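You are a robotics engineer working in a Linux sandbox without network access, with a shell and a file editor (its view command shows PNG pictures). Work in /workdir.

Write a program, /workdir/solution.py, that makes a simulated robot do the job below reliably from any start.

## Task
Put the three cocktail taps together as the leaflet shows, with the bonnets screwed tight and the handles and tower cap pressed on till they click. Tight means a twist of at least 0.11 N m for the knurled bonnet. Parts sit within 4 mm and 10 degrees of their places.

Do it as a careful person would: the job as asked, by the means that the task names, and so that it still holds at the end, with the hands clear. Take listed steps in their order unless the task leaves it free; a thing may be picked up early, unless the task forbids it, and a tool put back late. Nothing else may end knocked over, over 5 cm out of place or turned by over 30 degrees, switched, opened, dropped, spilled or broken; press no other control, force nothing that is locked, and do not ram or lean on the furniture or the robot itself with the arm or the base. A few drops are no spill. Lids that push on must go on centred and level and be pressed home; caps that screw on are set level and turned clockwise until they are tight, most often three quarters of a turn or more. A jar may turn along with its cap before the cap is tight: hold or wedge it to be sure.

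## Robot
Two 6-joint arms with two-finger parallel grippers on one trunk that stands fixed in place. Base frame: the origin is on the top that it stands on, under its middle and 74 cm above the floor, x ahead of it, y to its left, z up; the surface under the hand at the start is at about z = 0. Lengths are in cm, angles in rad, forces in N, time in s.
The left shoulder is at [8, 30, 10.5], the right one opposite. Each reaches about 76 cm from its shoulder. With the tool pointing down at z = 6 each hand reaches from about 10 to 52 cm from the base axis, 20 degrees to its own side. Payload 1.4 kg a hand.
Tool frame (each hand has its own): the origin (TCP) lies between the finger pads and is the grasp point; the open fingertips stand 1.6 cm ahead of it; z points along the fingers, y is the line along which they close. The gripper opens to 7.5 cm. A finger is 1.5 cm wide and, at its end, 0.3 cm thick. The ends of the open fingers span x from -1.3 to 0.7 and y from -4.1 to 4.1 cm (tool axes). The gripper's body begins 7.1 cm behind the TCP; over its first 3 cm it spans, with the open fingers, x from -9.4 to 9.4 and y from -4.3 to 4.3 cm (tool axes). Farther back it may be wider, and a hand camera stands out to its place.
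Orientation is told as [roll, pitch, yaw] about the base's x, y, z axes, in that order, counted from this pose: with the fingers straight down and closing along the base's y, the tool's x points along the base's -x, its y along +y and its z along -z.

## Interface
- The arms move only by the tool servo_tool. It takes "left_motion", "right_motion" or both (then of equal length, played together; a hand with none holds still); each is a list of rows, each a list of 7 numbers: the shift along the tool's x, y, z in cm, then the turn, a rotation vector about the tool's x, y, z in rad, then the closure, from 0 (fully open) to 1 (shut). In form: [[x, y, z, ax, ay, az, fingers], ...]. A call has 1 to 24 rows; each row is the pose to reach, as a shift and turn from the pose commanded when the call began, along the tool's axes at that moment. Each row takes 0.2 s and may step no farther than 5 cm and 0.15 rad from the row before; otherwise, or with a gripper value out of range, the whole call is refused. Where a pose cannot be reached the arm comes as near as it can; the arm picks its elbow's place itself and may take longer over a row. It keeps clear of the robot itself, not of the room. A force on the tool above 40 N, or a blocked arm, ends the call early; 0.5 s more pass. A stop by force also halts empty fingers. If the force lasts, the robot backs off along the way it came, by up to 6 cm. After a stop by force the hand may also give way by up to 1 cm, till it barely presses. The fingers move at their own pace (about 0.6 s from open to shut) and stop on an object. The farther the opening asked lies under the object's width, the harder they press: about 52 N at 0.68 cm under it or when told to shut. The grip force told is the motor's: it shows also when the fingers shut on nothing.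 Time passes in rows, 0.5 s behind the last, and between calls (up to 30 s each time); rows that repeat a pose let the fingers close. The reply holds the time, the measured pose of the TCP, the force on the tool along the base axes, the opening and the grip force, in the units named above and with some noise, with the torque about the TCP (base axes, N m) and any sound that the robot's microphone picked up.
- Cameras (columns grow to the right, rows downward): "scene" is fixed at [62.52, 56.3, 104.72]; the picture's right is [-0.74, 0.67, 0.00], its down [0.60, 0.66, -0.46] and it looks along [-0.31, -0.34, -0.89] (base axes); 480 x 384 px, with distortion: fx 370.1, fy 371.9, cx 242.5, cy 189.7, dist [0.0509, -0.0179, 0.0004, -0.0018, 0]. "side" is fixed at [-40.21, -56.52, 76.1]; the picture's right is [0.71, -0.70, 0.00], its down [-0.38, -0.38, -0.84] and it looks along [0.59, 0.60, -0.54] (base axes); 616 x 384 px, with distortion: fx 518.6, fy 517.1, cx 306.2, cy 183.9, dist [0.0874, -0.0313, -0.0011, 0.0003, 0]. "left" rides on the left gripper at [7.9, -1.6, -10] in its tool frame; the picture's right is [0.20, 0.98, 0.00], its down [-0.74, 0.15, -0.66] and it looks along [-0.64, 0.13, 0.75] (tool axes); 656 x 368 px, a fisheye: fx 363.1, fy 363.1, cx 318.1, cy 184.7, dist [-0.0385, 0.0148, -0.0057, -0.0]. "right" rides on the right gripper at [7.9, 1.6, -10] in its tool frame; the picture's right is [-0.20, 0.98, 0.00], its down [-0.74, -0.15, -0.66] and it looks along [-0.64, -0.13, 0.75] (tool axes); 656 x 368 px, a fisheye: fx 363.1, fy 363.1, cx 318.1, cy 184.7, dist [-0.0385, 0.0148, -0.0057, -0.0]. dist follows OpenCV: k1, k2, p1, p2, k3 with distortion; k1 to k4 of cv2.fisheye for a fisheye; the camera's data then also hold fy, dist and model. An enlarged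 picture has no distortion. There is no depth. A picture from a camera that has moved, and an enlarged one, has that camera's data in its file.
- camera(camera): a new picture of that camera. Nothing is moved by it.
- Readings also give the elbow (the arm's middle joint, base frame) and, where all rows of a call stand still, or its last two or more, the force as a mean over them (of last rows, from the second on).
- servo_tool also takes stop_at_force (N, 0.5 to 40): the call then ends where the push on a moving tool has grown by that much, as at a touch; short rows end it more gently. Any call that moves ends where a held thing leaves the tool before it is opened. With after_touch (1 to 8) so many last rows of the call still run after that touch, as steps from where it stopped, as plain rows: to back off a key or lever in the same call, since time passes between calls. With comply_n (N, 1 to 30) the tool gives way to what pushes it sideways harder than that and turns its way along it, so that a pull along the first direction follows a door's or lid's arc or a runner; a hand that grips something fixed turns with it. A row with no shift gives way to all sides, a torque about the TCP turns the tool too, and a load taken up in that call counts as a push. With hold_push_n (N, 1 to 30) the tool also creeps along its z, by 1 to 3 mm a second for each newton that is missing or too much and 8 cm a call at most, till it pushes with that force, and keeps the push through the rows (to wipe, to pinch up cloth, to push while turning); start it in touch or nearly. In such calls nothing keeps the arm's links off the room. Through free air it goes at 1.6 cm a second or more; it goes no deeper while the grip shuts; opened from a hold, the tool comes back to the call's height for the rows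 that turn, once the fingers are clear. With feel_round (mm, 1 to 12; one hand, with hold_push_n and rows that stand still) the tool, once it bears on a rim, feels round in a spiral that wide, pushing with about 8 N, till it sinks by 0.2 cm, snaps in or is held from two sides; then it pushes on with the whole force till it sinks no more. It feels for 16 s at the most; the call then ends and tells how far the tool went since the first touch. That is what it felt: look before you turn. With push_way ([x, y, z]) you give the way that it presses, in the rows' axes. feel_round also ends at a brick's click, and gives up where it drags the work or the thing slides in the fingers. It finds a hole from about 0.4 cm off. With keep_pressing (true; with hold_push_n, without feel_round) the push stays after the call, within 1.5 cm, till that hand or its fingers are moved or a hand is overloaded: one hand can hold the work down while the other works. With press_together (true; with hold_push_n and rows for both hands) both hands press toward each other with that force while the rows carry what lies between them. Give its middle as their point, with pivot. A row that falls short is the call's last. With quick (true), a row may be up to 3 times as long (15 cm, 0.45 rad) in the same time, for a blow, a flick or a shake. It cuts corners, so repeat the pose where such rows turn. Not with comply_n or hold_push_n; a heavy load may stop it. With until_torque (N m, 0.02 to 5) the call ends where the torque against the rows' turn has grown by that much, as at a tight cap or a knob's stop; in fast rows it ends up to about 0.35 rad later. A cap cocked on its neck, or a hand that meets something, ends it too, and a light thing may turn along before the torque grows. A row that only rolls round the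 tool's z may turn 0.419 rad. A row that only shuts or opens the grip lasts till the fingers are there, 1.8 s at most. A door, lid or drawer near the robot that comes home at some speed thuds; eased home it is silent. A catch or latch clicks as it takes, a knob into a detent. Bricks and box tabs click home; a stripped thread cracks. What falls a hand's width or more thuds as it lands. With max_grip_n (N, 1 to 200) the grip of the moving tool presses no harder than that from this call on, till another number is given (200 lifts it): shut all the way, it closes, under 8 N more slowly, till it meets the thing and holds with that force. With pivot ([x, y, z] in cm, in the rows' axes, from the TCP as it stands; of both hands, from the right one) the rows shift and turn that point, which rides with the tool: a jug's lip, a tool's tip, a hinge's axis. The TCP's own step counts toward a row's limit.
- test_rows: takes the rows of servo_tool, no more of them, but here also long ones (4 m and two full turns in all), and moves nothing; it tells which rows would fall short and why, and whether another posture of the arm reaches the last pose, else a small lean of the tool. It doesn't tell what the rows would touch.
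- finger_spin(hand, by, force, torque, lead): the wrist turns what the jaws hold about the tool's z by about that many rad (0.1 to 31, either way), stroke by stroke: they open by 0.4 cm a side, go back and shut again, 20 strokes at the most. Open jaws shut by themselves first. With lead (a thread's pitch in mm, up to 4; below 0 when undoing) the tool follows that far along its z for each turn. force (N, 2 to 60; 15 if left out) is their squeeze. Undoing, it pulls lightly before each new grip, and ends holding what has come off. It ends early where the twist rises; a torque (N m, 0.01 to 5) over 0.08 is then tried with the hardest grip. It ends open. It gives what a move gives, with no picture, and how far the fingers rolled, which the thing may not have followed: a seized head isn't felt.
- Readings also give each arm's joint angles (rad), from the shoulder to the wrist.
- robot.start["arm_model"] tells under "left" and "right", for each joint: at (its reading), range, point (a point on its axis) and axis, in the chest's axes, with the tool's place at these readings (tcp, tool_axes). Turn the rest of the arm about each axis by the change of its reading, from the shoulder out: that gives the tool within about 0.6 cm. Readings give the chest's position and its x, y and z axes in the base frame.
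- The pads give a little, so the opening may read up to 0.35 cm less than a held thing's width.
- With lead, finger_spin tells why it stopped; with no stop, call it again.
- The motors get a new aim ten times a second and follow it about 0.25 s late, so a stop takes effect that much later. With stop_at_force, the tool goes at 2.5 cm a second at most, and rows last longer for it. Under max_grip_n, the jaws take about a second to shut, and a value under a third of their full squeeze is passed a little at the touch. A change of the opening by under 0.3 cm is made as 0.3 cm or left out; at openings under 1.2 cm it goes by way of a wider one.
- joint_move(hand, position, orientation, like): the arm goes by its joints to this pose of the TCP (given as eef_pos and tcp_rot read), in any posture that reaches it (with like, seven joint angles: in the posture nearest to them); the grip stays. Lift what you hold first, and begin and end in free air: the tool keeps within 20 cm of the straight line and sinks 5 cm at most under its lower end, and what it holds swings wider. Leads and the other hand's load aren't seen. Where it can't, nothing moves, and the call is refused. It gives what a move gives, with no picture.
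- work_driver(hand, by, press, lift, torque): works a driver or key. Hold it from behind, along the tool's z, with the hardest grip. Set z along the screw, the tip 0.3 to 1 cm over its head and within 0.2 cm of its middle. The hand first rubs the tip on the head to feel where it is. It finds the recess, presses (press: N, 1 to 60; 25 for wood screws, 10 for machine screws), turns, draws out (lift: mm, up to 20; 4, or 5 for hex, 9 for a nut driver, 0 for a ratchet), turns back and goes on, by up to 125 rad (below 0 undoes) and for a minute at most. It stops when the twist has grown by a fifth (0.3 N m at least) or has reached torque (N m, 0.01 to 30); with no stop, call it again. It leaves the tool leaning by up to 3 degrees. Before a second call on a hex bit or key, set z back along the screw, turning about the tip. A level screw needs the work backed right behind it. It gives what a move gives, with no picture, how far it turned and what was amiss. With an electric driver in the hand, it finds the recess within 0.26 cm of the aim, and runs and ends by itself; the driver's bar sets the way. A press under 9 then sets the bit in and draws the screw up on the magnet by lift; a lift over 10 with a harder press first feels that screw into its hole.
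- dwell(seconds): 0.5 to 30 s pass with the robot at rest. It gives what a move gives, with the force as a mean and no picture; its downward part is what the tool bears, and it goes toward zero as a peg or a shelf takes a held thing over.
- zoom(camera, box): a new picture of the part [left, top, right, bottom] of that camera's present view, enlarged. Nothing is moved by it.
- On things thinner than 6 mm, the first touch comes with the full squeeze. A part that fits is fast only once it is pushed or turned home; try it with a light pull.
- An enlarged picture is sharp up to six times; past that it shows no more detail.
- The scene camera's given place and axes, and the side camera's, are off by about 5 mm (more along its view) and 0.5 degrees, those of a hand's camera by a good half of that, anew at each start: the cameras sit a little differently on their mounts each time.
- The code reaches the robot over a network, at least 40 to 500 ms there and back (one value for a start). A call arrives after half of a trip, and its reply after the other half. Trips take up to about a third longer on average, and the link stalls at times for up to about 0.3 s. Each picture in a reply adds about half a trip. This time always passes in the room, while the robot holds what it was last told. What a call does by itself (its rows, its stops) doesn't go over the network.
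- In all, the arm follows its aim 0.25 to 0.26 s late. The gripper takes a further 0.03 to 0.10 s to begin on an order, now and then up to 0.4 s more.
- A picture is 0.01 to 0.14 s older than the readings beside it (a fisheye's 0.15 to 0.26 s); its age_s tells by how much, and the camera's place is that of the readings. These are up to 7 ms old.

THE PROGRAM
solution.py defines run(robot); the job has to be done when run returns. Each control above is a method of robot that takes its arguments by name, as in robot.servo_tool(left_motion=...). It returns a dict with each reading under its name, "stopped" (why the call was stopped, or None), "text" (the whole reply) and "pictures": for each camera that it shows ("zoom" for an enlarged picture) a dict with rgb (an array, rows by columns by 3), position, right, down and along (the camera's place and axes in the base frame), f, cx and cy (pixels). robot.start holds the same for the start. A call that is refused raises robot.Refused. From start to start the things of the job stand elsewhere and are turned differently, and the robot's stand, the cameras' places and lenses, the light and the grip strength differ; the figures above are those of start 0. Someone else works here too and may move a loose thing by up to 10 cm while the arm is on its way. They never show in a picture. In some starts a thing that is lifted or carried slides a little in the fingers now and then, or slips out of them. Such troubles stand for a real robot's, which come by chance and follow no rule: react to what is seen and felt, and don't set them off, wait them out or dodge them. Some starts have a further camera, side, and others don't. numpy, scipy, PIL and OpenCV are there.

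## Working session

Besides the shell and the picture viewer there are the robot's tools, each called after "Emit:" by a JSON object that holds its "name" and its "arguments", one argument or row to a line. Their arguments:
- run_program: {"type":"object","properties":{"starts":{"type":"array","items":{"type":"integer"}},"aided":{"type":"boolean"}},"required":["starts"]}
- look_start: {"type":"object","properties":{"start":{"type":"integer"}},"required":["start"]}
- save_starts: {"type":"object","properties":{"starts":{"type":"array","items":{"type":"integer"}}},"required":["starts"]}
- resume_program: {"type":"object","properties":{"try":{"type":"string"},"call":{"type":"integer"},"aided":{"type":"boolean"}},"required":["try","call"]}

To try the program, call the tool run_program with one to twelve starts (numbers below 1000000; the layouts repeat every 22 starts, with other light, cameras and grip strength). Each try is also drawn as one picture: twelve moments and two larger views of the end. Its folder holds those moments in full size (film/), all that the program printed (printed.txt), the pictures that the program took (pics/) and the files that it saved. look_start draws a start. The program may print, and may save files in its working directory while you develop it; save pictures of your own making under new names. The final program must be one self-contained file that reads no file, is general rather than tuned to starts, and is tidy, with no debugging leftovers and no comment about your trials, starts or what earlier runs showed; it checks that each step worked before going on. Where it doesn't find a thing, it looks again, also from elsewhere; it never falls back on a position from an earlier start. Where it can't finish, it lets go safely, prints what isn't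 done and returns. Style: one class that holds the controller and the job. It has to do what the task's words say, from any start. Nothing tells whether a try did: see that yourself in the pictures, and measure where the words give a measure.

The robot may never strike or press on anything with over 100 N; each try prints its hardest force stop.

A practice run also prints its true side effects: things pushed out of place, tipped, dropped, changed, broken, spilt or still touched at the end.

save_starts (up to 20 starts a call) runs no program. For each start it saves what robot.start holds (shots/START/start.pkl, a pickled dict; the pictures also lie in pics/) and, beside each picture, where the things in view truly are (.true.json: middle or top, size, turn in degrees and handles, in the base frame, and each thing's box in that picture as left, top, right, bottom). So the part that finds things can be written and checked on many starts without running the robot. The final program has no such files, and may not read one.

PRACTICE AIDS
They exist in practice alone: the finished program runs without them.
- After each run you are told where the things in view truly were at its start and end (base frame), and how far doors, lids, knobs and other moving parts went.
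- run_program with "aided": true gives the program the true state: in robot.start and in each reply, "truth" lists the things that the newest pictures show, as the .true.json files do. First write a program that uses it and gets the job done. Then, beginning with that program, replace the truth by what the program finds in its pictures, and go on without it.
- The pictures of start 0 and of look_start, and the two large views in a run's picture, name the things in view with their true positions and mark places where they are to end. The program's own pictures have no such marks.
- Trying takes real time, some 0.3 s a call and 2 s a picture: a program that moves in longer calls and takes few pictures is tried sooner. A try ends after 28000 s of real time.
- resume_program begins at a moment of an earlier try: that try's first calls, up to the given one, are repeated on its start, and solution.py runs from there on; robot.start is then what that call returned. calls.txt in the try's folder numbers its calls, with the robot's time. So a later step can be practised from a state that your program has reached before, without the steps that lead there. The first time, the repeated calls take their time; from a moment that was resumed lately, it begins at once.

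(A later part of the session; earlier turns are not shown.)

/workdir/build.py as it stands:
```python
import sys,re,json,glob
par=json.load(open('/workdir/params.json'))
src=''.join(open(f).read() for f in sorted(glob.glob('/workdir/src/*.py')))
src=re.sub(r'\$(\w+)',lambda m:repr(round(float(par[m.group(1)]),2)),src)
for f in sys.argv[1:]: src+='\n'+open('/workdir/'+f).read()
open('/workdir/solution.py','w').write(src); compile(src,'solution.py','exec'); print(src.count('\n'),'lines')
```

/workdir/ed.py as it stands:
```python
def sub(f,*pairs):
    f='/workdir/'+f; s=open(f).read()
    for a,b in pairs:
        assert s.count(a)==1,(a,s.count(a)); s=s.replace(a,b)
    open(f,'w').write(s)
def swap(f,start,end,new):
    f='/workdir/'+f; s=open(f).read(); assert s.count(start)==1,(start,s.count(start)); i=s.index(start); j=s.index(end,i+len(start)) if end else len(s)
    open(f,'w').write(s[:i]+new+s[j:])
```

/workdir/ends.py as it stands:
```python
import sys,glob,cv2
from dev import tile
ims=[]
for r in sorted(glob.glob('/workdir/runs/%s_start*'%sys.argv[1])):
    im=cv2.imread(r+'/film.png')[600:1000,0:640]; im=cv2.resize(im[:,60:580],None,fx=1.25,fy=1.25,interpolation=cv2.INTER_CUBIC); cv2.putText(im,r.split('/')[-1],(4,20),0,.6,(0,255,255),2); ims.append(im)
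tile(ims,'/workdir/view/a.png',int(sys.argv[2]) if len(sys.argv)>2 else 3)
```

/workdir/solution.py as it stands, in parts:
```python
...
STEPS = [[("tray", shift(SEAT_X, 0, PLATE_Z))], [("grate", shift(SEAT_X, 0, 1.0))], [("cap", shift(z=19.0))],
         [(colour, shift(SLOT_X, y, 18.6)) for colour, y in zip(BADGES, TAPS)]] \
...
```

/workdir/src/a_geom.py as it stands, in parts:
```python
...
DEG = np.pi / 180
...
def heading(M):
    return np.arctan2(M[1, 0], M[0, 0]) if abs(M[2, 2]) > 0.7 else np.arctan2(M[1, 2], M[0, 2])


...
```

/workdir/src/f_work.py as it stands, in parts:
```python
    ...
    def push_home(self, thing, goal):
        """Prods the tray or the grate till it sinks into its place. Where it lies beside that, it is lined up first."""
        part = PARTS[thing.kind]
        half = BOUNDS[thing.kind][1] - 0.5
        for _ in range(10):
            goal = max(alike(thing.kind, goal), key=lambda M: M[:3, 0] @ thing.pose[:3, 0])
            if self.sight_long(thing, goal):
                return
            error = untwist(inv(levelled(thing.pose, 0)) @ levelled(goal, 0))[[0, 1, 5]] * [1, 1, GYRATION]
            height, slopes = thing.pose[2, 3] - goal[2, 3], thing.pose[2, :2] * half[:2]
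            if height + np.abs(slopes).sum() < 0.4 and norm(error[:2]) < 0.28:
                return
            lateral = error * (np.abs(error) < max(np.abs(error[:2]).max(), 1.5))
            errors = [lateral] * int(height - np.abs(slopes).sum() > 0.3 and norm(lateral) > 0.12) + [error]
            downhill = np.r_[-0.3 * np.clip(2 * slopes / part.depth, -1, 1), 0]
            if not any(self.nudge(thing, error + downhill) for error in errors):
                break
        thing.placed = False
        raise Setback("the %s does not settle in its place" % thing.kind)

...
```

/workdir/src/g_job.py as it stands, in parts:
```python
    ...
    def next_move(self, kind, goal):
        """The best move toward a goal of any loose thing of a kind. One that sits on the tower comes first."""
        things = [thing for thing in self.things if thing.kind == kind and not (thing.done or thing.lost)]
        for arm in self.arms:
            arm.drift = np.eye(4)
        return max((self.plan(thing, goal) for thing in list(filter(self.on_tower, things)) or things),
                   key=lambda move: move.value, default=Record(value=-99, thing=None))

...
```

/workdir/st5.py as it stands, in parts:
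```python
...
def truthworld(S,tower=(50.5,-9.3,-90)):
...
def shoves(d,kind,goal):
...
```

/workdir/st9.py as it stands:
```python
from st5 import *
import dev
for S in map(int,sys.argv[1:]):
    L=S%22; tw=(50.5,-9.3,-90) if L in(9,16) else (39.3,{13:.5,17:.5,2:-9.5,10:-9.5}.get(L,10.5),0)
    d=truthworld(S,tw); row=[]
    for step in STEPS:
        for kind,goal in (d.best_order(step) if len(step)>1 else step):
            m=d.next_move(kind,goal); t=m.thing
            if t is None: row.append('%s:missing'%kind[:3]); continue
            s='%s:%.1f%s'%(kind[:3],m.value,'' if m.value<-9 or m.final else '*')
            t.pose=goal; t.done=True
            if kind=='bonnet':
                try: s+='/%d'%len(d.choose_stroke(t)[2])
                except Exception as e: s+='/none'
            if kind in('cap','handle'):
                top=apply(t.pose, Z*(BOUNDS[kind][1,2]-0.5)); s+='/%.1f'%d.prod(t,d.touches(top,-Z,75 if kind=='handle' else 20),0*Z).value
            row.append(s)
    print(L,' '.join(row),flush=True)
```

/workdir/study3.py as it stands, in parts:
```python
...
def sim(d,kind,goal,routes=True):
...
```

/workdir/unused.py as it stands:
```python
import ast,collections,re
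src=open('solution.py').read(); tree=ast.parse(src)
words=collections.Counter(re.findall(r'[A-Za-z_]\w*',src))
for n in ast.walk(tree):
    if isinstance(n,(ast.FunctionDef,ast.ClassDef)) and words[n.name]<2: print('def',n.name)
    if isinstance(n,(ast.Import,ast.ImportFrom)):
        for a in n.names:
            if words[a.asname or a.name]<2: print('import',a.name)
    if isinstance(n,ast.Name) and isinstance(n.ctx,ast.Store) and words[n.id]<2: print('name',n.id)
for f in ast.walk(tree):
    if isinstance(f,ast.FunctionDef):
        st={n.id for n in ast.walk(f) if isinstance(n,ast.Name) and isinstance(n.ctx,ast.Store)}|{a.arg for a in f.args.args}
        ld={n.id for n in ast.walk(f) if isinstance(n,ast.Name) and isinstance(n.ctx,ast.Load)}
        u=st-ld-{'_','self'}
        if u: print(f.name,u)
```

```bash
cd /workdir && sleep 100; tail -3 a.txt; head -12 dev.py
```

```text
19 tra:1.9 gra:2.5 cap:3.7/3.3 red:3.3 ora:1.8 gre:3.5 lev:3.7 bus:3.8 bon:3.8/12 han:3.2/3.4 lev:3.4 lev:3.7 bus:3.4 bus:3.6 bon:3.3/10 bon:3.8/13 han:3.5/3.4 han:3.7/3.4
20 tra:2.0 gra:2.6 cap:3.7/3.3 red:3.2 ora:2.3* gre:3.5 lev:3.5 bus:3.8 bon:3.8/12 han:3.2/3.4 lev:3.4 lev:3.7 bus:3.3 bus:3.6 bon:3.3/10 bon:3.4/13 han:3.5/3.4 han:3.7/3.4
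21 tra:2.0 gra:2.2 cap:3.7/3.3 red:2.3* gre:3.5 ora:1.8 lev:3.7 bus:3.8 bon:3.8/12 han:3.7/3.4 lev:3.4 lev:3.7 bus:3.4 bus:3.8 bon:3.3/10 bon:3.8/13 han:3.5/3.4 han:3.7/3.4
import json,re,pickle,glob,sys,time
import numpy as np, cv2
np.set_printoptions(suppress=True,precision=3,linewidth=190)
def params(): return json.load(open('/workdir/params.json'))
def subst(src,par,nd=3): return re.sub(r'\$(\w+)',lambda m:repr(round(float(par[m.group(1)]),nd)),src)
def source(f): return open('/workdir/src/'+f).read()
exec(source('a_geom.py')+source('b_vision.py'))
def shapes(par=None):
    g=dict(globals()); exec(subst(source('c_shapes.py'),par or params(),6),g); return g
exec(subst(source('c_shapes.py'),params()))
from tile import tile
def draw(s,M,view,im=None,k=1,col=(0,255,0),gamma=.7,spacing=5):
```

```bash
cd /workdir && grep -n "def load_class" -A8 dev.py; mv src src_new && cp -r old/src_051 src && python3 build.py && (OMP_NUM_THREADS=1 python3 st9.py 17 9 > b.txt & OMP_NUM_THREADS=1 python3 st9.py 13 16 0 > b2.txt; wait); rm -r src && mv src_new src && python3 build.py; cat b.txt b2.txt
```

```text
67:def load_class():
68-    exec(subst(''.join(open(f).read() for f in sorted(glob.glob('/workdir/src/[d-z]*.py'))),params()),globals()); return TapAssembly
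69-def lastrun(): return sorted(glob.glob('/workdir/runs/*'))[-1]
70-def state(run,n):
71-    T=load_class(); d=T.__new__(T); vars(d).update(pickle.load(open(glob.glob('/workdir/runs/%03d_*/state_%d.pkl'%(run,n))[0],'rb'))); [setattr(a,'name',a.hand) for a in d.arms if hasattr(a,'hand')]; return d
72-def loadpic(f):
73-    j=json.load(open(f[:-4]+'.json')); j['rgb']=cv2.imread(f)[:,:,::-1]; return make_view(j)
74-def runpics(run):
75-    L=pickle.load(open(run+'/log.pkl','rb')); zs=[e[0] for e in L['log'] if e[1]=='zoom']
2283 lines
2284 lines
17 tra:1.5 gra:1.9 cap:3.5/3.1 red:2.0 ora:3.3 gre:3.8 lev:3.7 bus:3.8 bon:3.7/14 han:3.5/3.4 lev:3.4 lev:3.9 bus:3.2 bus:-100.0 bon:3.3/10 bon:3.8/14 han:3.8/3.4 han:3.9/3.4
9 tra:-100.0 gra:-100.2 cap:1.3/3.1 red:-0.8* ora:-0.1* gre:3.1 lev:1.9 bus:-0.3* bon:-0.3*/7 han:2.9/3.4 lev:3.2 lev:3.5 bus:2.5 bus:3.5 bon:2.4/10 bon:2.1/14 han:3.2/3.4 han:3.5/3.4
13 tra:1.6 gra:1.9 cap:3.5/3.1 red:3.1 ora:3.3 gre:3.8 lev:3.7 bus:3.8 bon:3.8/14 han:3.5/3.4 lev:3.4 lev:3.9 bus:3.3 bus:3.8 bon:3.5/14 bon:-0.1*/10 han:3.8/3.4 han:3.9/3.4
16 tra:-100.3 gra:-100.2 cap:2.7/3.1 red:-0.8* ora:1.4* gre:3.1 lev:1.9 bus:-0.3* bon:-0.3*/7 han:2.8/3.4 lev:3.2 lev:3.5 bus:2.4 bus:3.4 bon:2.4/10 bon:2.1/14 han:3.2/3.4 han:3.5/3.4
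0 tra:1.3 gra:1.8 cap:3.7/3.3 red:1.5 ora:1.8 gre:3.5 lev:3.5 bus:3.8 bon:3.8/12 han:3.2/3.4 lev:3.4 lev:3.7 bus:3.3 bus:3.7 bon:3.3/10 bon:3.3/13 han:3.5/3.4 han:3.7/3.4
```

```bash
cd /workdir && ls runs | tail -80 | tr '\n' ' '; cat > st10.py <<'EOF'
from st5 import *
S=17; L=17; d=truthworld(S,(39.3,.5,0)); B=inv(d.stand)
for t in d.things: print(t.kind,(B@t.pose)[:3,3].round(1), round(heading(B@t.pose)/DEG))
for step in STEPS:
    for kind,goal in step:
        m=d.next_move(kind,goal); t=m.thing
        if m.value<-9:
            print(kind,(B@t.pose)[:3,3]); print(shoves(d,kind,goal)); print(sim(d,kind,goal)); sys.exit()
        t.pose=goal; t.done=True
EOF
OMP_NUM_THREADS=1 python3 st10.py
```

```text
021_start4 021_start7 021_start9 022_start0 022_start6 023_start0 023_start6 024_start0 024_start6 025_start0 025_start6 026_start0 027_start0 028_start0 029_start0 030_start0 030_start1 030_start2 030_start4 031_start0 031_start1 031_start2 031_start4 032_start3 032_start5 033_start0 035_start45 035_start46 035_start48 035_start50 035_start51 035_start52 035_start53 035_start54 035_start55 035_start56 035_start57 035_start58 036_start47 036_start67 036_start68 036_start79 037_start76 037_start79 038_start76 039_start88 039_start92 040_start88 040_start92 041_start100 041_start103 042_start60 042_start75 043_start60 043_start75 044_start82 044_start97 045_start112 045_start123 045_start20 045_start21 046_start104 046_start119 046_start131 046_start143 047_start119 048_start222 048_start229 049_start225 049_start228 049_start232 049_start233 049_start238 049_start241 051_start242 051_start245 051_start248 051_start254 051_start261 051_start263 tower [39.3  0.5  0. ] 0
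leaflet [53.3 37.2  0. ] 3
rack [ 46.2 -29.4   0. ] -12
tray [22.1 31.7  0. ] 17
grate [36.6 27.9  0. ] -2
red [ 46.2 -29.4   1.4] -12
handle [ 51.3 -30.5   1.4] -12
lever [ 41.1 -28.3   0.5] -12
bush [16.  -8.1  0. ] -16
orange [ 44.7 -36.2   1.4] -12
handle [ 49.8 -37.3   1.4] -12
lever [ 39.6 -35.1   0.5] -12
bush [ 17.4 -23.1   0. ] -6
green [ 47.7 -22.6   1.4] -12
handle [ 52.8 -23.7   1.4] -12
lever [ 42.6 -21.5   0.5] -12
bush [ 14.2 -32.3   0. ] -7
cap [47.5 19.7  0. ] -12
bonnet [ 10.9 -16.1   0. ] 29
bonnet [ 29.6 -22.1   0. ] 35
bonnet [12.  17.6  0. ] 0
bush [ 14.2 -32.3   0. ]
   push right side tip [ 14.3 -29.2   0.3] r 8.4 z [-0.27  0.61 -0.74] way [-0.4 -3.   0. ] v -0.1 q [-0.46  0.1   2.2   1.45 -0.44 -1.02] -> [ 13.8 -35.3] 83 29
True
bus:r30>(-2.1),r25(3.8)
```

```bash
cd /workdir && cat > e1.py <<'EOF'
from ed import sub
sub('src/f_work.py',
 ('''        for _ in range(10):
            goal = max(alike''','''        for n in range(10):
            goal = max(alike'''),
 ('norm(lateral) > 0.12) + [error]','norm(lateral) > 0.12 + 0.03 * n) + [error]'))
EOF
python3 e1.py && python3 build.py && python3 unused.py; awk 'length>120{print FILENAME": "FNR}' solution.py; diff <(cat old/solution_048.py) solution.py; cp solution.py old/solution_052.py; cp -r src old/src_052
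```

```text
2284 lines
def __init__
survey {'attempt'}
assemble {'attempt'}
193a194
>                     + [(-8.9, y, -9.5, 0.7) for y in (-3.8, 3.8)]
860c861
<     "tray": part(both_sides(holds((0, 11.87, 0), 0.35, LOW, 10, (0, 180), floor=0.65, cost=0.5, out=Y)
---
>     "tray": part(both_sides(holds((0, 11.87, 0), 0.35, LOW, 10, (0, 180), floor=0.65, cost=0.5, out=1.25 * Y)
865c866
<     "grate": part(both_sides(holds((0, 11, 1.85), 1.05, LOW, 15, (0, 180), floor=1.7, out=Y)), 200, 1.8, 3.0, aside=4.0,
---
>     "grate": part(both_sides(holds((0, 11, 1.85), 1.05, LOW, 15, (0, 180), floor=1.7, out=Y)), 200, 1.8, 3.0, aside=4.8,
1613c1614
<             [0.4 * abs(heading(inv(thing.pose) @ place)) * (thing.kind in FLAT) for place in places])[:, None, None]
---
>             [0.6 * abs(heading(inv(thing.pose) @ place)) * (thing.kind in FLAT) for place in places])[:, None, None]
1919c1920
<         for _ in range(10):
---
>         for n in range(10):
1928c1929
<             errors = [lateral] * int(height - np.abs(slopes).sum() > 0.3 and norm(lateral) > 0.12) + [error]
---
>             errors = [lateral] * int(height - np.abs(slopes).sum() > 0.3 and norm(lateral) > 0.12 + 0.03 * n) + [error]
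```

Emit:
{"name": "run_program", "arguments": {
  "starts": [308,311,318,325,327,324]
}}

```text
start 308: the program ran to its end; ended at 1727 s after 833 calls; force stops 0; side effects: none; picture: runs/052_start308/film.png
truly, at the start (base frame, cm): drip tray middle [20.8, 38.8, 1.1], turned -96.0 degrees; drip grate middle [36.8, 38.4, 1.6], turned -93.0 degrees; negroni badge middle [45.1, -16.4, 4.7], turned -86.0 degrees; valve lever middle [39.4, -9.7, 2.8], turned -86.0 degrees; nylon bush middle [10.6, 6.1, 0.5], turned -78.0 degrees; spritz badge middle [45.5, -23.3, 4.7], turned -86.0 degrees; valve lever middle [39.9, -16.7, 2.8], turned -86.0 degrees; nylon bush middle [11.7, -4.3, 0.5], turned -94.0 degrees; mojito badge middle [44.6, -9.4, 4.7], turned -86.0 degrees; valve lever middle [40.4, -23.7, 2.8], turned -86.0 degrees; nylon bush middle [13.5, -18.1, 0.5], turned -116.0 degrees; tower cap middle [47.0, 30.5, 1.5], turned -90.0 degrees; knurled bonnet middle [30.3, -15.0, 1.1], turned -70.0 degrees; tap handle middle [49.8, -9.0, 5.5], turned -86.0 degrees; knurled bonnet middle [15.4, -22.5, 1.1], turned -93.0 degrees; tap handle middle [50.3, -16.0, 5.5], turned -86.0 degrees
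truly, at the end (base frame, cm): drip tray middle [27.4, 10.6, 1.7], turned -90.0 degrees; drip grate middle [27.3, 10.5, 2.6], turned -90.0 degrees; negroni badge middle [34.7, 18.3, 21.9], turned -90.0 degrees; nylon bush middle [29.3, 10.5, 19.9], turned -128.0 degrees; spritz badge middle [34.5, 10.5, 21.9], turned -89.0 degrees; nylon bush middle [29.3, 18.3, 19.9], turned 90.0 degrees; mojito badge middle [34.5, 2.7, 21.9], turned -89.0 degrees; nylon bush middle [29.3, 2.7, 19.9], turned -45.0 degrees; tower cap middle [39.3, 10.5, 20.5], turned -120.0 degrees; knurled bonnet middle [29.3, 18.3, 19.7], turned 53.0 degrees; tap handle middle [29.3, 2.7, 25.0], turned -52.0 degrees; knurled bonnet middle [29.3, 2.7, 19.7], turned -3.0 degrees; tap handle middle [29.3, 10.5, 25.0], turned -40.0 degrees; knurled bonnet middle [29.3, 10.5, 19.7], turned -63.0 degrees; tap handle middle [29.3, 18.3, 25.0], turned -61.0 degrees; drying board middle [45.1, -16.4, 1.4], turned -86.0 degrees
Setback: no free way for the right arm
All parts are mounted.

start 311: the program ran to its end; ended at 1969 s after 881 calls; force stops 0; side effects: none; picture: runs/052_start311/film.png
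truly, at the start (base frame, cm): drip tray middle [24.0, 41.8, 1.1], turned -101.0 degrees; drip grate middle [40.0, 42.8, 1.6], turned -82.0 degrees; negroni badge middle [36.8, -23.3, 4.7], turned -95.0 degrees; valve lever middle [32.2, -15.9, 2.8], turned -95.0 degrees; nylon bush middle [15.0, 5.7, 0.5], turned -51.0 degrees; spritz badge middle [36.2, -30.3, 4.7], turned -95.0 degrees; valve lever middle [31.6, -22.9, 2.8], turned -95.0 degrees; nylon bush middle [21.3, -16.3, 0.5], turned -80.0 degrees; mojito badge middle [37.4, -16.3, 4.7], turned -95.0 degrees; valve lever middle [31.1, -29.9, 2.8], turned -95.0 degrees; nylon bush middle [24.8, -28.6, 0.5], turned -57.0 degrees; tower cap middle [48.0, 25.4, 1.5], turned -95.0 degrees; knurled bonnet middle [34.0, -9.0, 1.1], turned -98.0 degrees; tap handle middle [42.6, -16.8, 5.5], turned -95.0 degrees; knurled bonnet middle [14.7, -14.8, 1.1], turned -55.0 degrees; tap handle middle [42.0, -23.7, 5.5], turned -95.0 degrees
truly, at the end (base frame, cm): drip tray middle [27.2, 10.4, 1.7], turned -90.0 degrees; drip grate middle [27.3, 10.3, 2.6], turned -90.0 degrees; negroni badge middle [34.5, 18.3, 21.9], turned -93.0 degrees; valve lever middle [29.3, 18.3, 20.1], turned -56.0 degrees; nylon bush middle [29.3, 10.5, 19.9], turned -54.0 degrees; spritz badge middle [34.5, 10.5, 21.9], turned -91.0 degrees; valve lever middle [29.3, 10.5, 20.1], turned -50.0 degrees; nylon bush middle [29.3, 18.3, 19.9], turned -4.0 degrees; mojito badge middle [34.5, 2.7, 21.9], turned -89.0 degrees; valve lever middle [29.3, 2.7, 20.1], turned -45.0 degrees; nylon bush middle [29.3, 2.7, 19.9], turned 18.0 degrees; tower cap middle [39.3, 10.5, 20.5], turned -115.0 degrees; knurled bonnet middle [29.3, 2.7, 19.7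], turned -79.0 degrees; tap handle middle [29.3, 18.3, 25.0], turned -90.0 degrees; knurled bonnet middle [29.3, 18.3, 19.7], turned -1.0 degrees; tap handle middle [29.3, 2.7, 25.0], turned -51.0 degrees
All parts are mounted.

start 318: the program ran to its end; ended at 1697 s after 808 calls; force stops 0; side effects: none; picture: runs/052_start318/film.png
truly, at the start (base frame, cm): drip tray middle [19.7, 12.4, 1.1], turned -113.0 degrees; drip grate middle [37.7, 22.4, 1.6], turned -84.0 degrees; negroni badge middle [41.5, -36.2, 4.7], turned -88.0 degrees; valve lever middle [36.0, -29.4, 2.8], turned -88.0 degrees; nylon bush middle [21.6, -30.7, 0.5], turned -109.0 degrees; spritz badge middle [41.8, -43.2, 4.7], turned -88.0 degrees; valve lever middle [36.3, -36.4, 2.8], turned -88.0 degrees; nylon bush middle [19.9, -38.7, 0.5], turned -65.0 degrees; mojito badge middle [41.2, -29.2, 4.7], turned -88.0 degrees; valve lever middle [36.6, -43.4, 2.8], turned -88.0 degrees; nylon bush middle [34.7, -50.6, 0.5], turned -72.0 degrees; tower cap middle [49.0, 13.7, 1.5], turned -92.0 degrees; knurled bonnet middle [13.2, -19.5, 1.1], turned -85.0 degrees; tap handle middle [46.4, -29.0, 5.5], turned -88.0 degrees; knurled bonnet middle [28.6, -37.2, 1.1], turned -114.0 degrees; tap handle middle [46.7, -36.0, 5.5], turned -88.0 degrees
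truly, at the end (base frame, cm): drip tray middle [27.4, -9.5, 1.7], turned -90.0 degrees; drip grate middle [27.5, -9.5, 2.6], turned -90.0 degrees; negroni badge middle [34.5, -1.7, 21.9], turned -89.0 degrees; valve lever middle [29.3, -17.3, 20.1], turned -61.0 degrees; nylon bush middle [29.3, -17.3, 19.9], turned -104.0 degrees; spritz badge middle [34.5, -9.5, 21.9], turned -89.0 degrees; valve lever middle [29.3, -9.5, 20.1], turned -23.0 degrees; nylon bush middle [29.3, -9.5, 19.9], turned 101.0 degrees; mojito badge middle [34.5, -17.3, 21.9], turned -89.0 degrees; valve lever middle [29.3, -1.7, 20.1], turned -18.0 degrees; nylon bush middle [29.3, -1.7, 19.9], turned 13.0 degrees; tower cap middle [39.3, -9.5, 20.5], turned -112.0 degrees; knurled bonnet middle [29.3, -17.3, 19.7], turned 20.0 degrees; tap handle middle [29.3, -17.3, 25.0], turned -60.0 degrees; knurled bonnet middle [29.3, -1.7, 19.7], turned -22.0 degrees; tap handle middle [29.3, -9.5, 25.0], turned -30.0 degrees
Setback: the bush is not where it was
All parts are mounted.

start 325: the program ran to its end; ended at 1789 s after 844 calls; force stops 0; side effects: none; picture: runs/052_start325/film.png
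truly, at the start (base frame, cm): drip tray middle [22.1, 31.7, 1.1], turned -73.0 degrees; drip grate middle [36.6, 27.9, 1.6], turned -92.0 degrees; negroni badge middle [46.2, -29.4, 4.7], turned -102.0 degrees; valve lever middle [42.7, -21.5, 2.8], turned -102.0 degrees; nylon bush middle [16.0, -8.1, 0.5], turned -106.0 degrees; spritz badge middle [44.7, -36.2, 4.7], turned -102.0 degrees; valve lever middle [41.2, -28.3, 2.8], turned -102.0 degrees; nylon bush middle [17.4, -23.1, 0.5], turned -96.0 degrees; mojito badge middle [47.7, -22.6, 4.7], turned -102.0 degrees; valve lever middle [39.7, -35.1, 2.8], turned -102.0 degrees; nylon bush middle [14.2, -32.3, 0.5], turned -97.0 degrees; tower cap middle [47.5, 19.7, 1.5], turned -102.0 degrees; knurled bonnet middle [10.9, -16.1, 1.1], turned -61.0 degrees; tap handle middle [52.8, -23.7, 5.5], turned -102.0 degrees; knurled bonnet middle [29.6, -22.1, 1.1], turned -55.0 degrees; tap handle middle [51.3, -30.5, 5.5], turned -102.0 degrees
truly, at the end (base frame, cm): drip tray middle [27.2, 0.6, 1.7], turned -90.0 degrees; drip grate middle [27.2, 0.6, 2.6], turned -90.0 degrees; negroni badge middle [34.6, 8.3, 21.9], turned -89.0 degrees; valve lever middle [29.3, 8.3, 20.1], turned -56.0 degrees; nylon bush middle [29.3, 8.3, 19.9], turned -73.0 degrees; spritz badge middle [34.7, 0.5, 21.9], turned -90.0 degrees; valve lever middle [29.3, 0.5, 20.1], turned -51.0 degrees; nylon bush middle [29.3, -7.3, 19.9], turned -175.0 degrees; mojito badge middle [34.5, -7.3, 21.9], turned -88.0 degrees; valve lever middle [29.3, -7.3, 20.1], turned -51.0 degrees; nylon bush middle [29.3, 0.5, 19.9], turned -56.0 degrees; tower cap middle [39.3, 0.5, 20.5], turned -132.0 degrees; knurled bonnet middle [29.3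, 8.3, 19.7], turned 1.0 degrees; tap handle middle [29.3, -7.3, 25.0], turned -70.0 degrees; knurled bonnet middle [29.3, 0.5, 19.7], turned -5.0 degrees; tap handle middle [29.3, 0.5, 25.0], turned -50.0 degrees
All parts are mounted.

start 327: the program ran to its end; ended at 2198 s after 885 calls; force stops 0; side effects: none; picture: runs/052_start327/film.png
truly, at the start (base frame, cm): drip tray middle [20.1, 42.0, 1.1], turned -101.0 degrees; drip grate middle [36.3, 39.8, 1.6], turned -99.0 degrees; negroni badge middle [42.2, -17.9, 4.7], turned -103.0 degrees; valve lever middle [38.7, -9.9, 2.8], turned -103.0 degrees; nylon bush middle [25.7, -6.6, 0.5], turned -86.0 degrees; spritz badge middle [40.6, -24.7, 4.7], turned -103.0 degrees; valve lever middle [37.1, -16.7, 2.8], turned -103.0 degrees; nylon bush middle [28.4, -15.8, 0.5], turned -117.0 degrees; mojito badge middle [43.7, -11.1, 4.7], turned -103.0 degrees; valve lever middle [35.5, -23.5, 2.8], turned -103.0 degrees; nylon bush middle [26.4, -32.6, 0.5], turned -104.0 degrees; tower cap middle [47.6, 28.9, 1.5], turned -95.0 degrees; knurled bonnet middle [15.0, -1.8, 1.1], turned -58.0 degrees; tap handle middle [48.8, -12.2, 5.5], turned -103.0 degrees; knurled bonnet middle [19.0, -10.2, 1.1], turned -63.0 degrees; tap handle middle [47.2, -19.1, 5.5], turned -103.0 degrees
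truly, at the end (base frame, cm): drip tray middle [27.2, 10.4, 1.7], turned -90.0 degrees; drip grate middle [27.2, 10.4, 2.6], turned -90.0 degrees; negroni badge middle [34.5, 18.3, 21.9], turned -91.0 degrees; spritz badge middle [34.5, 10.5, 21.9], turned -89.0 degrees; mojito badge middle [34.5, 2.7, 21.9], turned -92.0 degrees; valve lever middle [29.3, 2.7, 20.1], turned -70.0 degrees; tower cap middle [39.3, 10.5, 20.5], turned -125.0 degrees; knurled bonnet middle [29.3, 10.5, 19.7], turned -90.0 degrees; tap handle middle [29.3, 2.7, 25.0], turned -70.0 degrees; knurled bonnet middle [29.3, 18.3, 19.7], turned -11.0 degrees; tap handle middle [29.3, 10.5, 25.0], turned -57.0 degrees; knurled bonnet middle [29.3, 2.7, 19.7], turned -64.0 degrees; tap handle middle [29.3, 18.3, 25.0], turned -44.0 degrees; drying board middle [42.1, -17.9, 1.4], turned -103.0 degrees; tap leaflet middle [62.7, 46.7, 13.3], turned -92.0 degrees; absinthe glass middle [36.0, -72.5, 4.4], turned -90.0 degrees
Setback: the bush slipped out of the fingers
Setback: the bush has not sunk into its place
Setback: the bush is not where it was
All parts are mounted.

start 324: the program ran to its end; ended at 2986 s after 1137 calls; force stops 0; side effects: none; picture: runs/052_start324/film.png
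truly, at the start (base frame, cm): drip tray middle [78.7, 13.3, 1.1], turned -154.0 degrees; drip grate middle [79.1, -5.4, 1.6], turned 164.0 degrees; negroni badge middle [24.8, -10.6, 4.7], turned 179.0 degrees; valve lever middle [31.9, -5.5, 2.8], turned 179.0 degrees; nylon bush middle [34.9, 9.5, 0.5], turned -148.0 degrees; spritz badge middle [17.8, -10.5, 4.7], turned 179.0 degrees; valve lever middle [24.9, -5.4, 2.8], turned 179.0 degrees; nylon bush middle [23.0, 15.2, 0.5], turned -180.0 degrees; mojito badge middle [31.8, -10.7, 4.7], turned 179.0 degrees; valve lever middle [17.9, -5.3, 2.8], turned 179.0 degrees; nylon bush middle [10.9, 3.7, 0.5], turned -156.0 degrees; tower cap middle [69.2, -17.3, 1.5], turned -177.0 degrees; knurled bonnet middle [39.7, 17.6, 1.1], turned 177.0 degrees; tap handle middle [31.8, -15.9, 5.5], turned 179.0 degrees; knurled bonnet middle [27.5, 18.4, 1.1], turned 174.0 degrees; tap handle middle [24.8, -15.8, 5.5], turned 179.0 degrees
truly, at the end (base frame, cm): drip tray middle [50.6, 2.6, 1.7], turned -180.0 degrees; drip grate middle [50.7, 2.5, 2.6], turned -180.0 degrees; negroni badge middle [58.3, -4.4, 21.9], turned 180.0 degrees; valve lever middle [58.3, 0.7, 20.1], turned -140.0 degrees; nylon bush middle [58.3, 0.7, 19.9], turned -173.0 degrees; spritz badge middle [50.5, -4.5, 21.9], turned -180.0 degrees; valve lever middle [50.5, 0.7, 20.1], turned -142.0 degrees; nylon bush middle [42.7, 0.7, 19.9], turned -141.0 degrees; mojito badge middle [42.7, -4.5, 21.9], turned 178.0 degrees; valve lever middle [42.7, 0.7, 20.1], turned -141.0 degrees; nylon bush middle [50.5, 0.7, 19.9], turned -76.0 degrees; tower cap middle [50.5, -9.3, 20.5], turned -158.0 degrees; knurled bonnet middle [58.3, 0.7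, 19.7], turned 113.0 degrees; tap handle middle [42.7, 0.7, 25.0], turned -160.0 degrees; knurled bonnet middle [42.7, 0.7, 19.7], turned 145.0 degrees; tap handle middle [50.5, 0.7, 25.0], turned -140.0 degrees
Setback: the left hand met something as it turned back
Setback: the bonnet is not where it was
All parts are mounted.
```

```bash
cd /workdir && python3 ends.py 052; ls runs/052_start327; cat runs/052_start327/printed.txt
```

```text
calls.txt
film
film.png
pics
printed.txt
solution.py
Setback: the bush slipped out of the fingers
Setback: the bush has not sunk into its place
Setback: the bush is not where it was
All parts are mounted.
```

View /workdir/view/a.png

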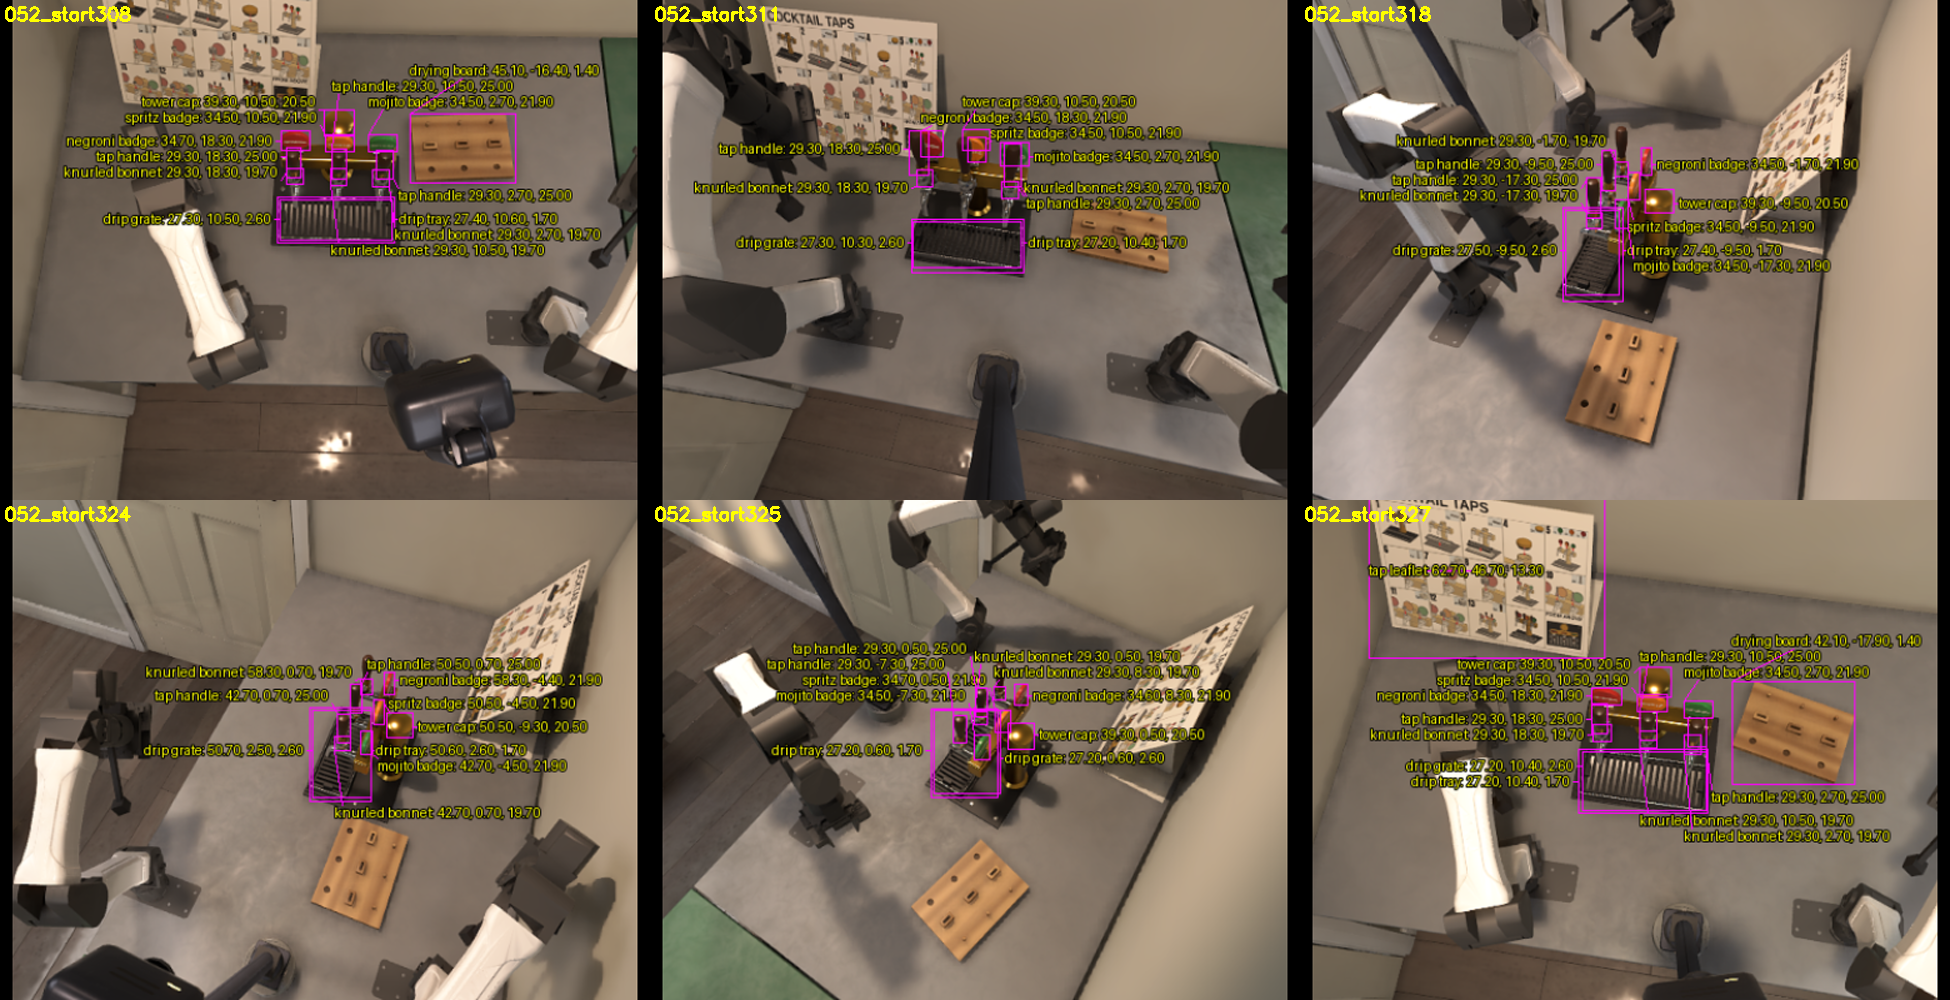

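```bash
cd /workdir && cat mp.py; head -5 runs/052_start327/calls.txt; grep -n -i "left the\|slip\|stop\|heard" runs/052_start327/calls.txt | cut -c1-200 | head -80; ls runs/052_start327/pics | wc -l
```

```text
import sys,glob,cv2,numpy as np
from dev import tile
run='/workdir/runs/'+sys.argv[1]; lo,hi=int(sys.argv[2]),int(sys.argv[3]); cols=int(sys.argv[4]) if len(sys.argv)>4 else 5; w=int(sys.argv[5]) if len(sys.argv)>5 else 320; step=int(sys.argv[6]) if len(sys.argv)>6 else 1
zs=[int(l.split()[0]) for l in open(run+'/calls.txt') if l.split()[-1]=='zoom']
fs=sorted(glob.glob(run+'/pics/*_zoom.png'),key=lambda f:int(f.split('/')[-1].split('_')[0]))[-len(zs):]
ims=[]
for n,f in [(n,f) for n,f in zip(zs,fs) if lo<=n<=hi][::step]:
    im=cv2.imread(f); k=w/max(im.shape[:2]); im=cv2.resize((255*(im/255)**.75).astype(np.uint8),None,fx=k,fy=k,interpolation=cv2.INTER_AREA)
    cv2.putText(im,str(n),(4,16),0,.55,(0,255,255),2); ims.append(im)
print(len(zs),len(fs),len(ims)); tile(ims,'/workdir/view/a.png',cols)
1 3.2 s servo_tool
2 6.6 s servo_tool
3 7.0 s zoom
4 7.7 s zoom
5 11.1 s zoom
498
```

```bash
cd /workdir && python3 mp.py 052_start327 230 885 12 150 2
```

```text
245 245 72
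```

View /workdir/view/a.png

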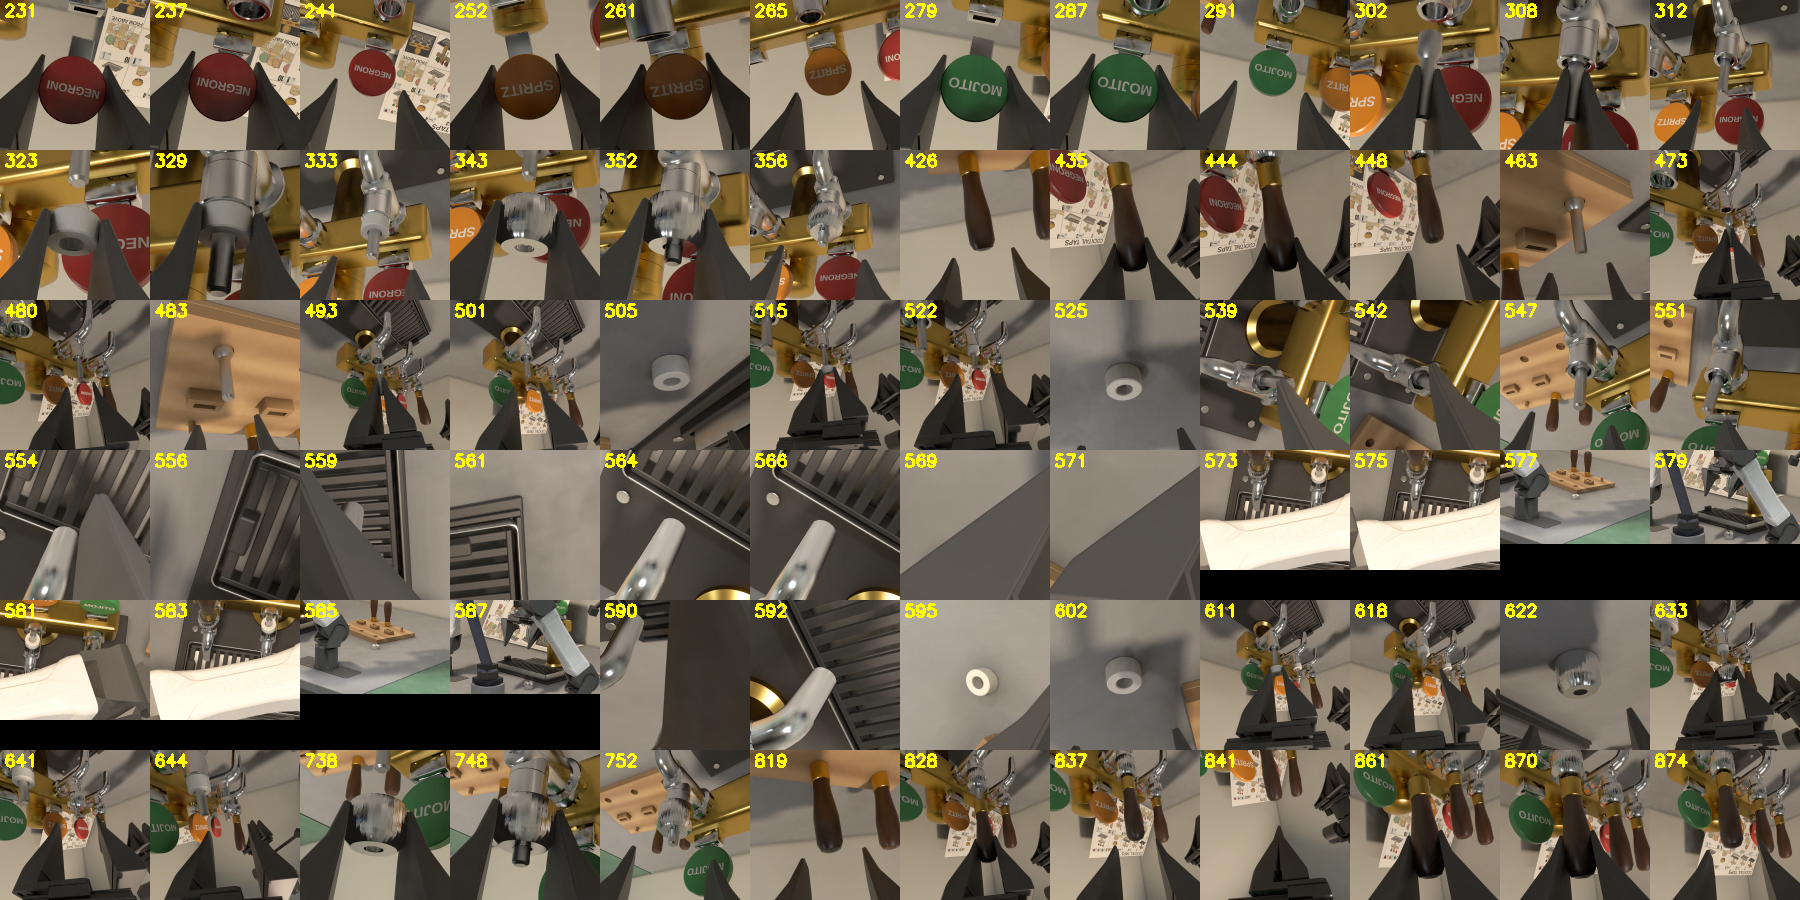

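```bash
cd /workdir && python3 mp.py 052_start327 525 553 4 440 1 && cp view/a.png view/b.png && python3 mp.py 052_start327 600 645 5 380 1; sed -n 524,553p runs/052_start327/calls.txt | tr '\n' ';'
```

```text
245 245 10
245 245 13
524 1279.2 s servo_tool;525 1279.6 s zoom;526 1282.6 s servo_tool;527 1284.6 s servo_tool;528 1286.4 s servo_tool;529 1288.0 s servo_tool;530 1289.6 s servo_tool;531 1292.2 s servo_tool;532 1295.3 s servo_tool;533 1298.5 s servo_tool;534 1300.0 s servo_tool;535 1302.3 s servo_tool;536 1306.2 s servo_tool;537 1307.8 s servo_tool;538 1308.2 s zoom;539 1310.2 s zoom;540 1314.1 s servo_tool;541 1314.5 s zoom;542 1316.1 s zoom;543 1322.0 s servo_tool;544 1323.7 s servo_tool;545 1328.9 s servo_tool;546 1329.4 s zoom;547 1330.7 s zoom;548 1334.9 s servo_tool;549 1336.5 s servo_tool;550 1337.0 s zoom;551 1338.5 s zoom;552 1343.2 s servo_tool;553 1343.7 s zoom;
```

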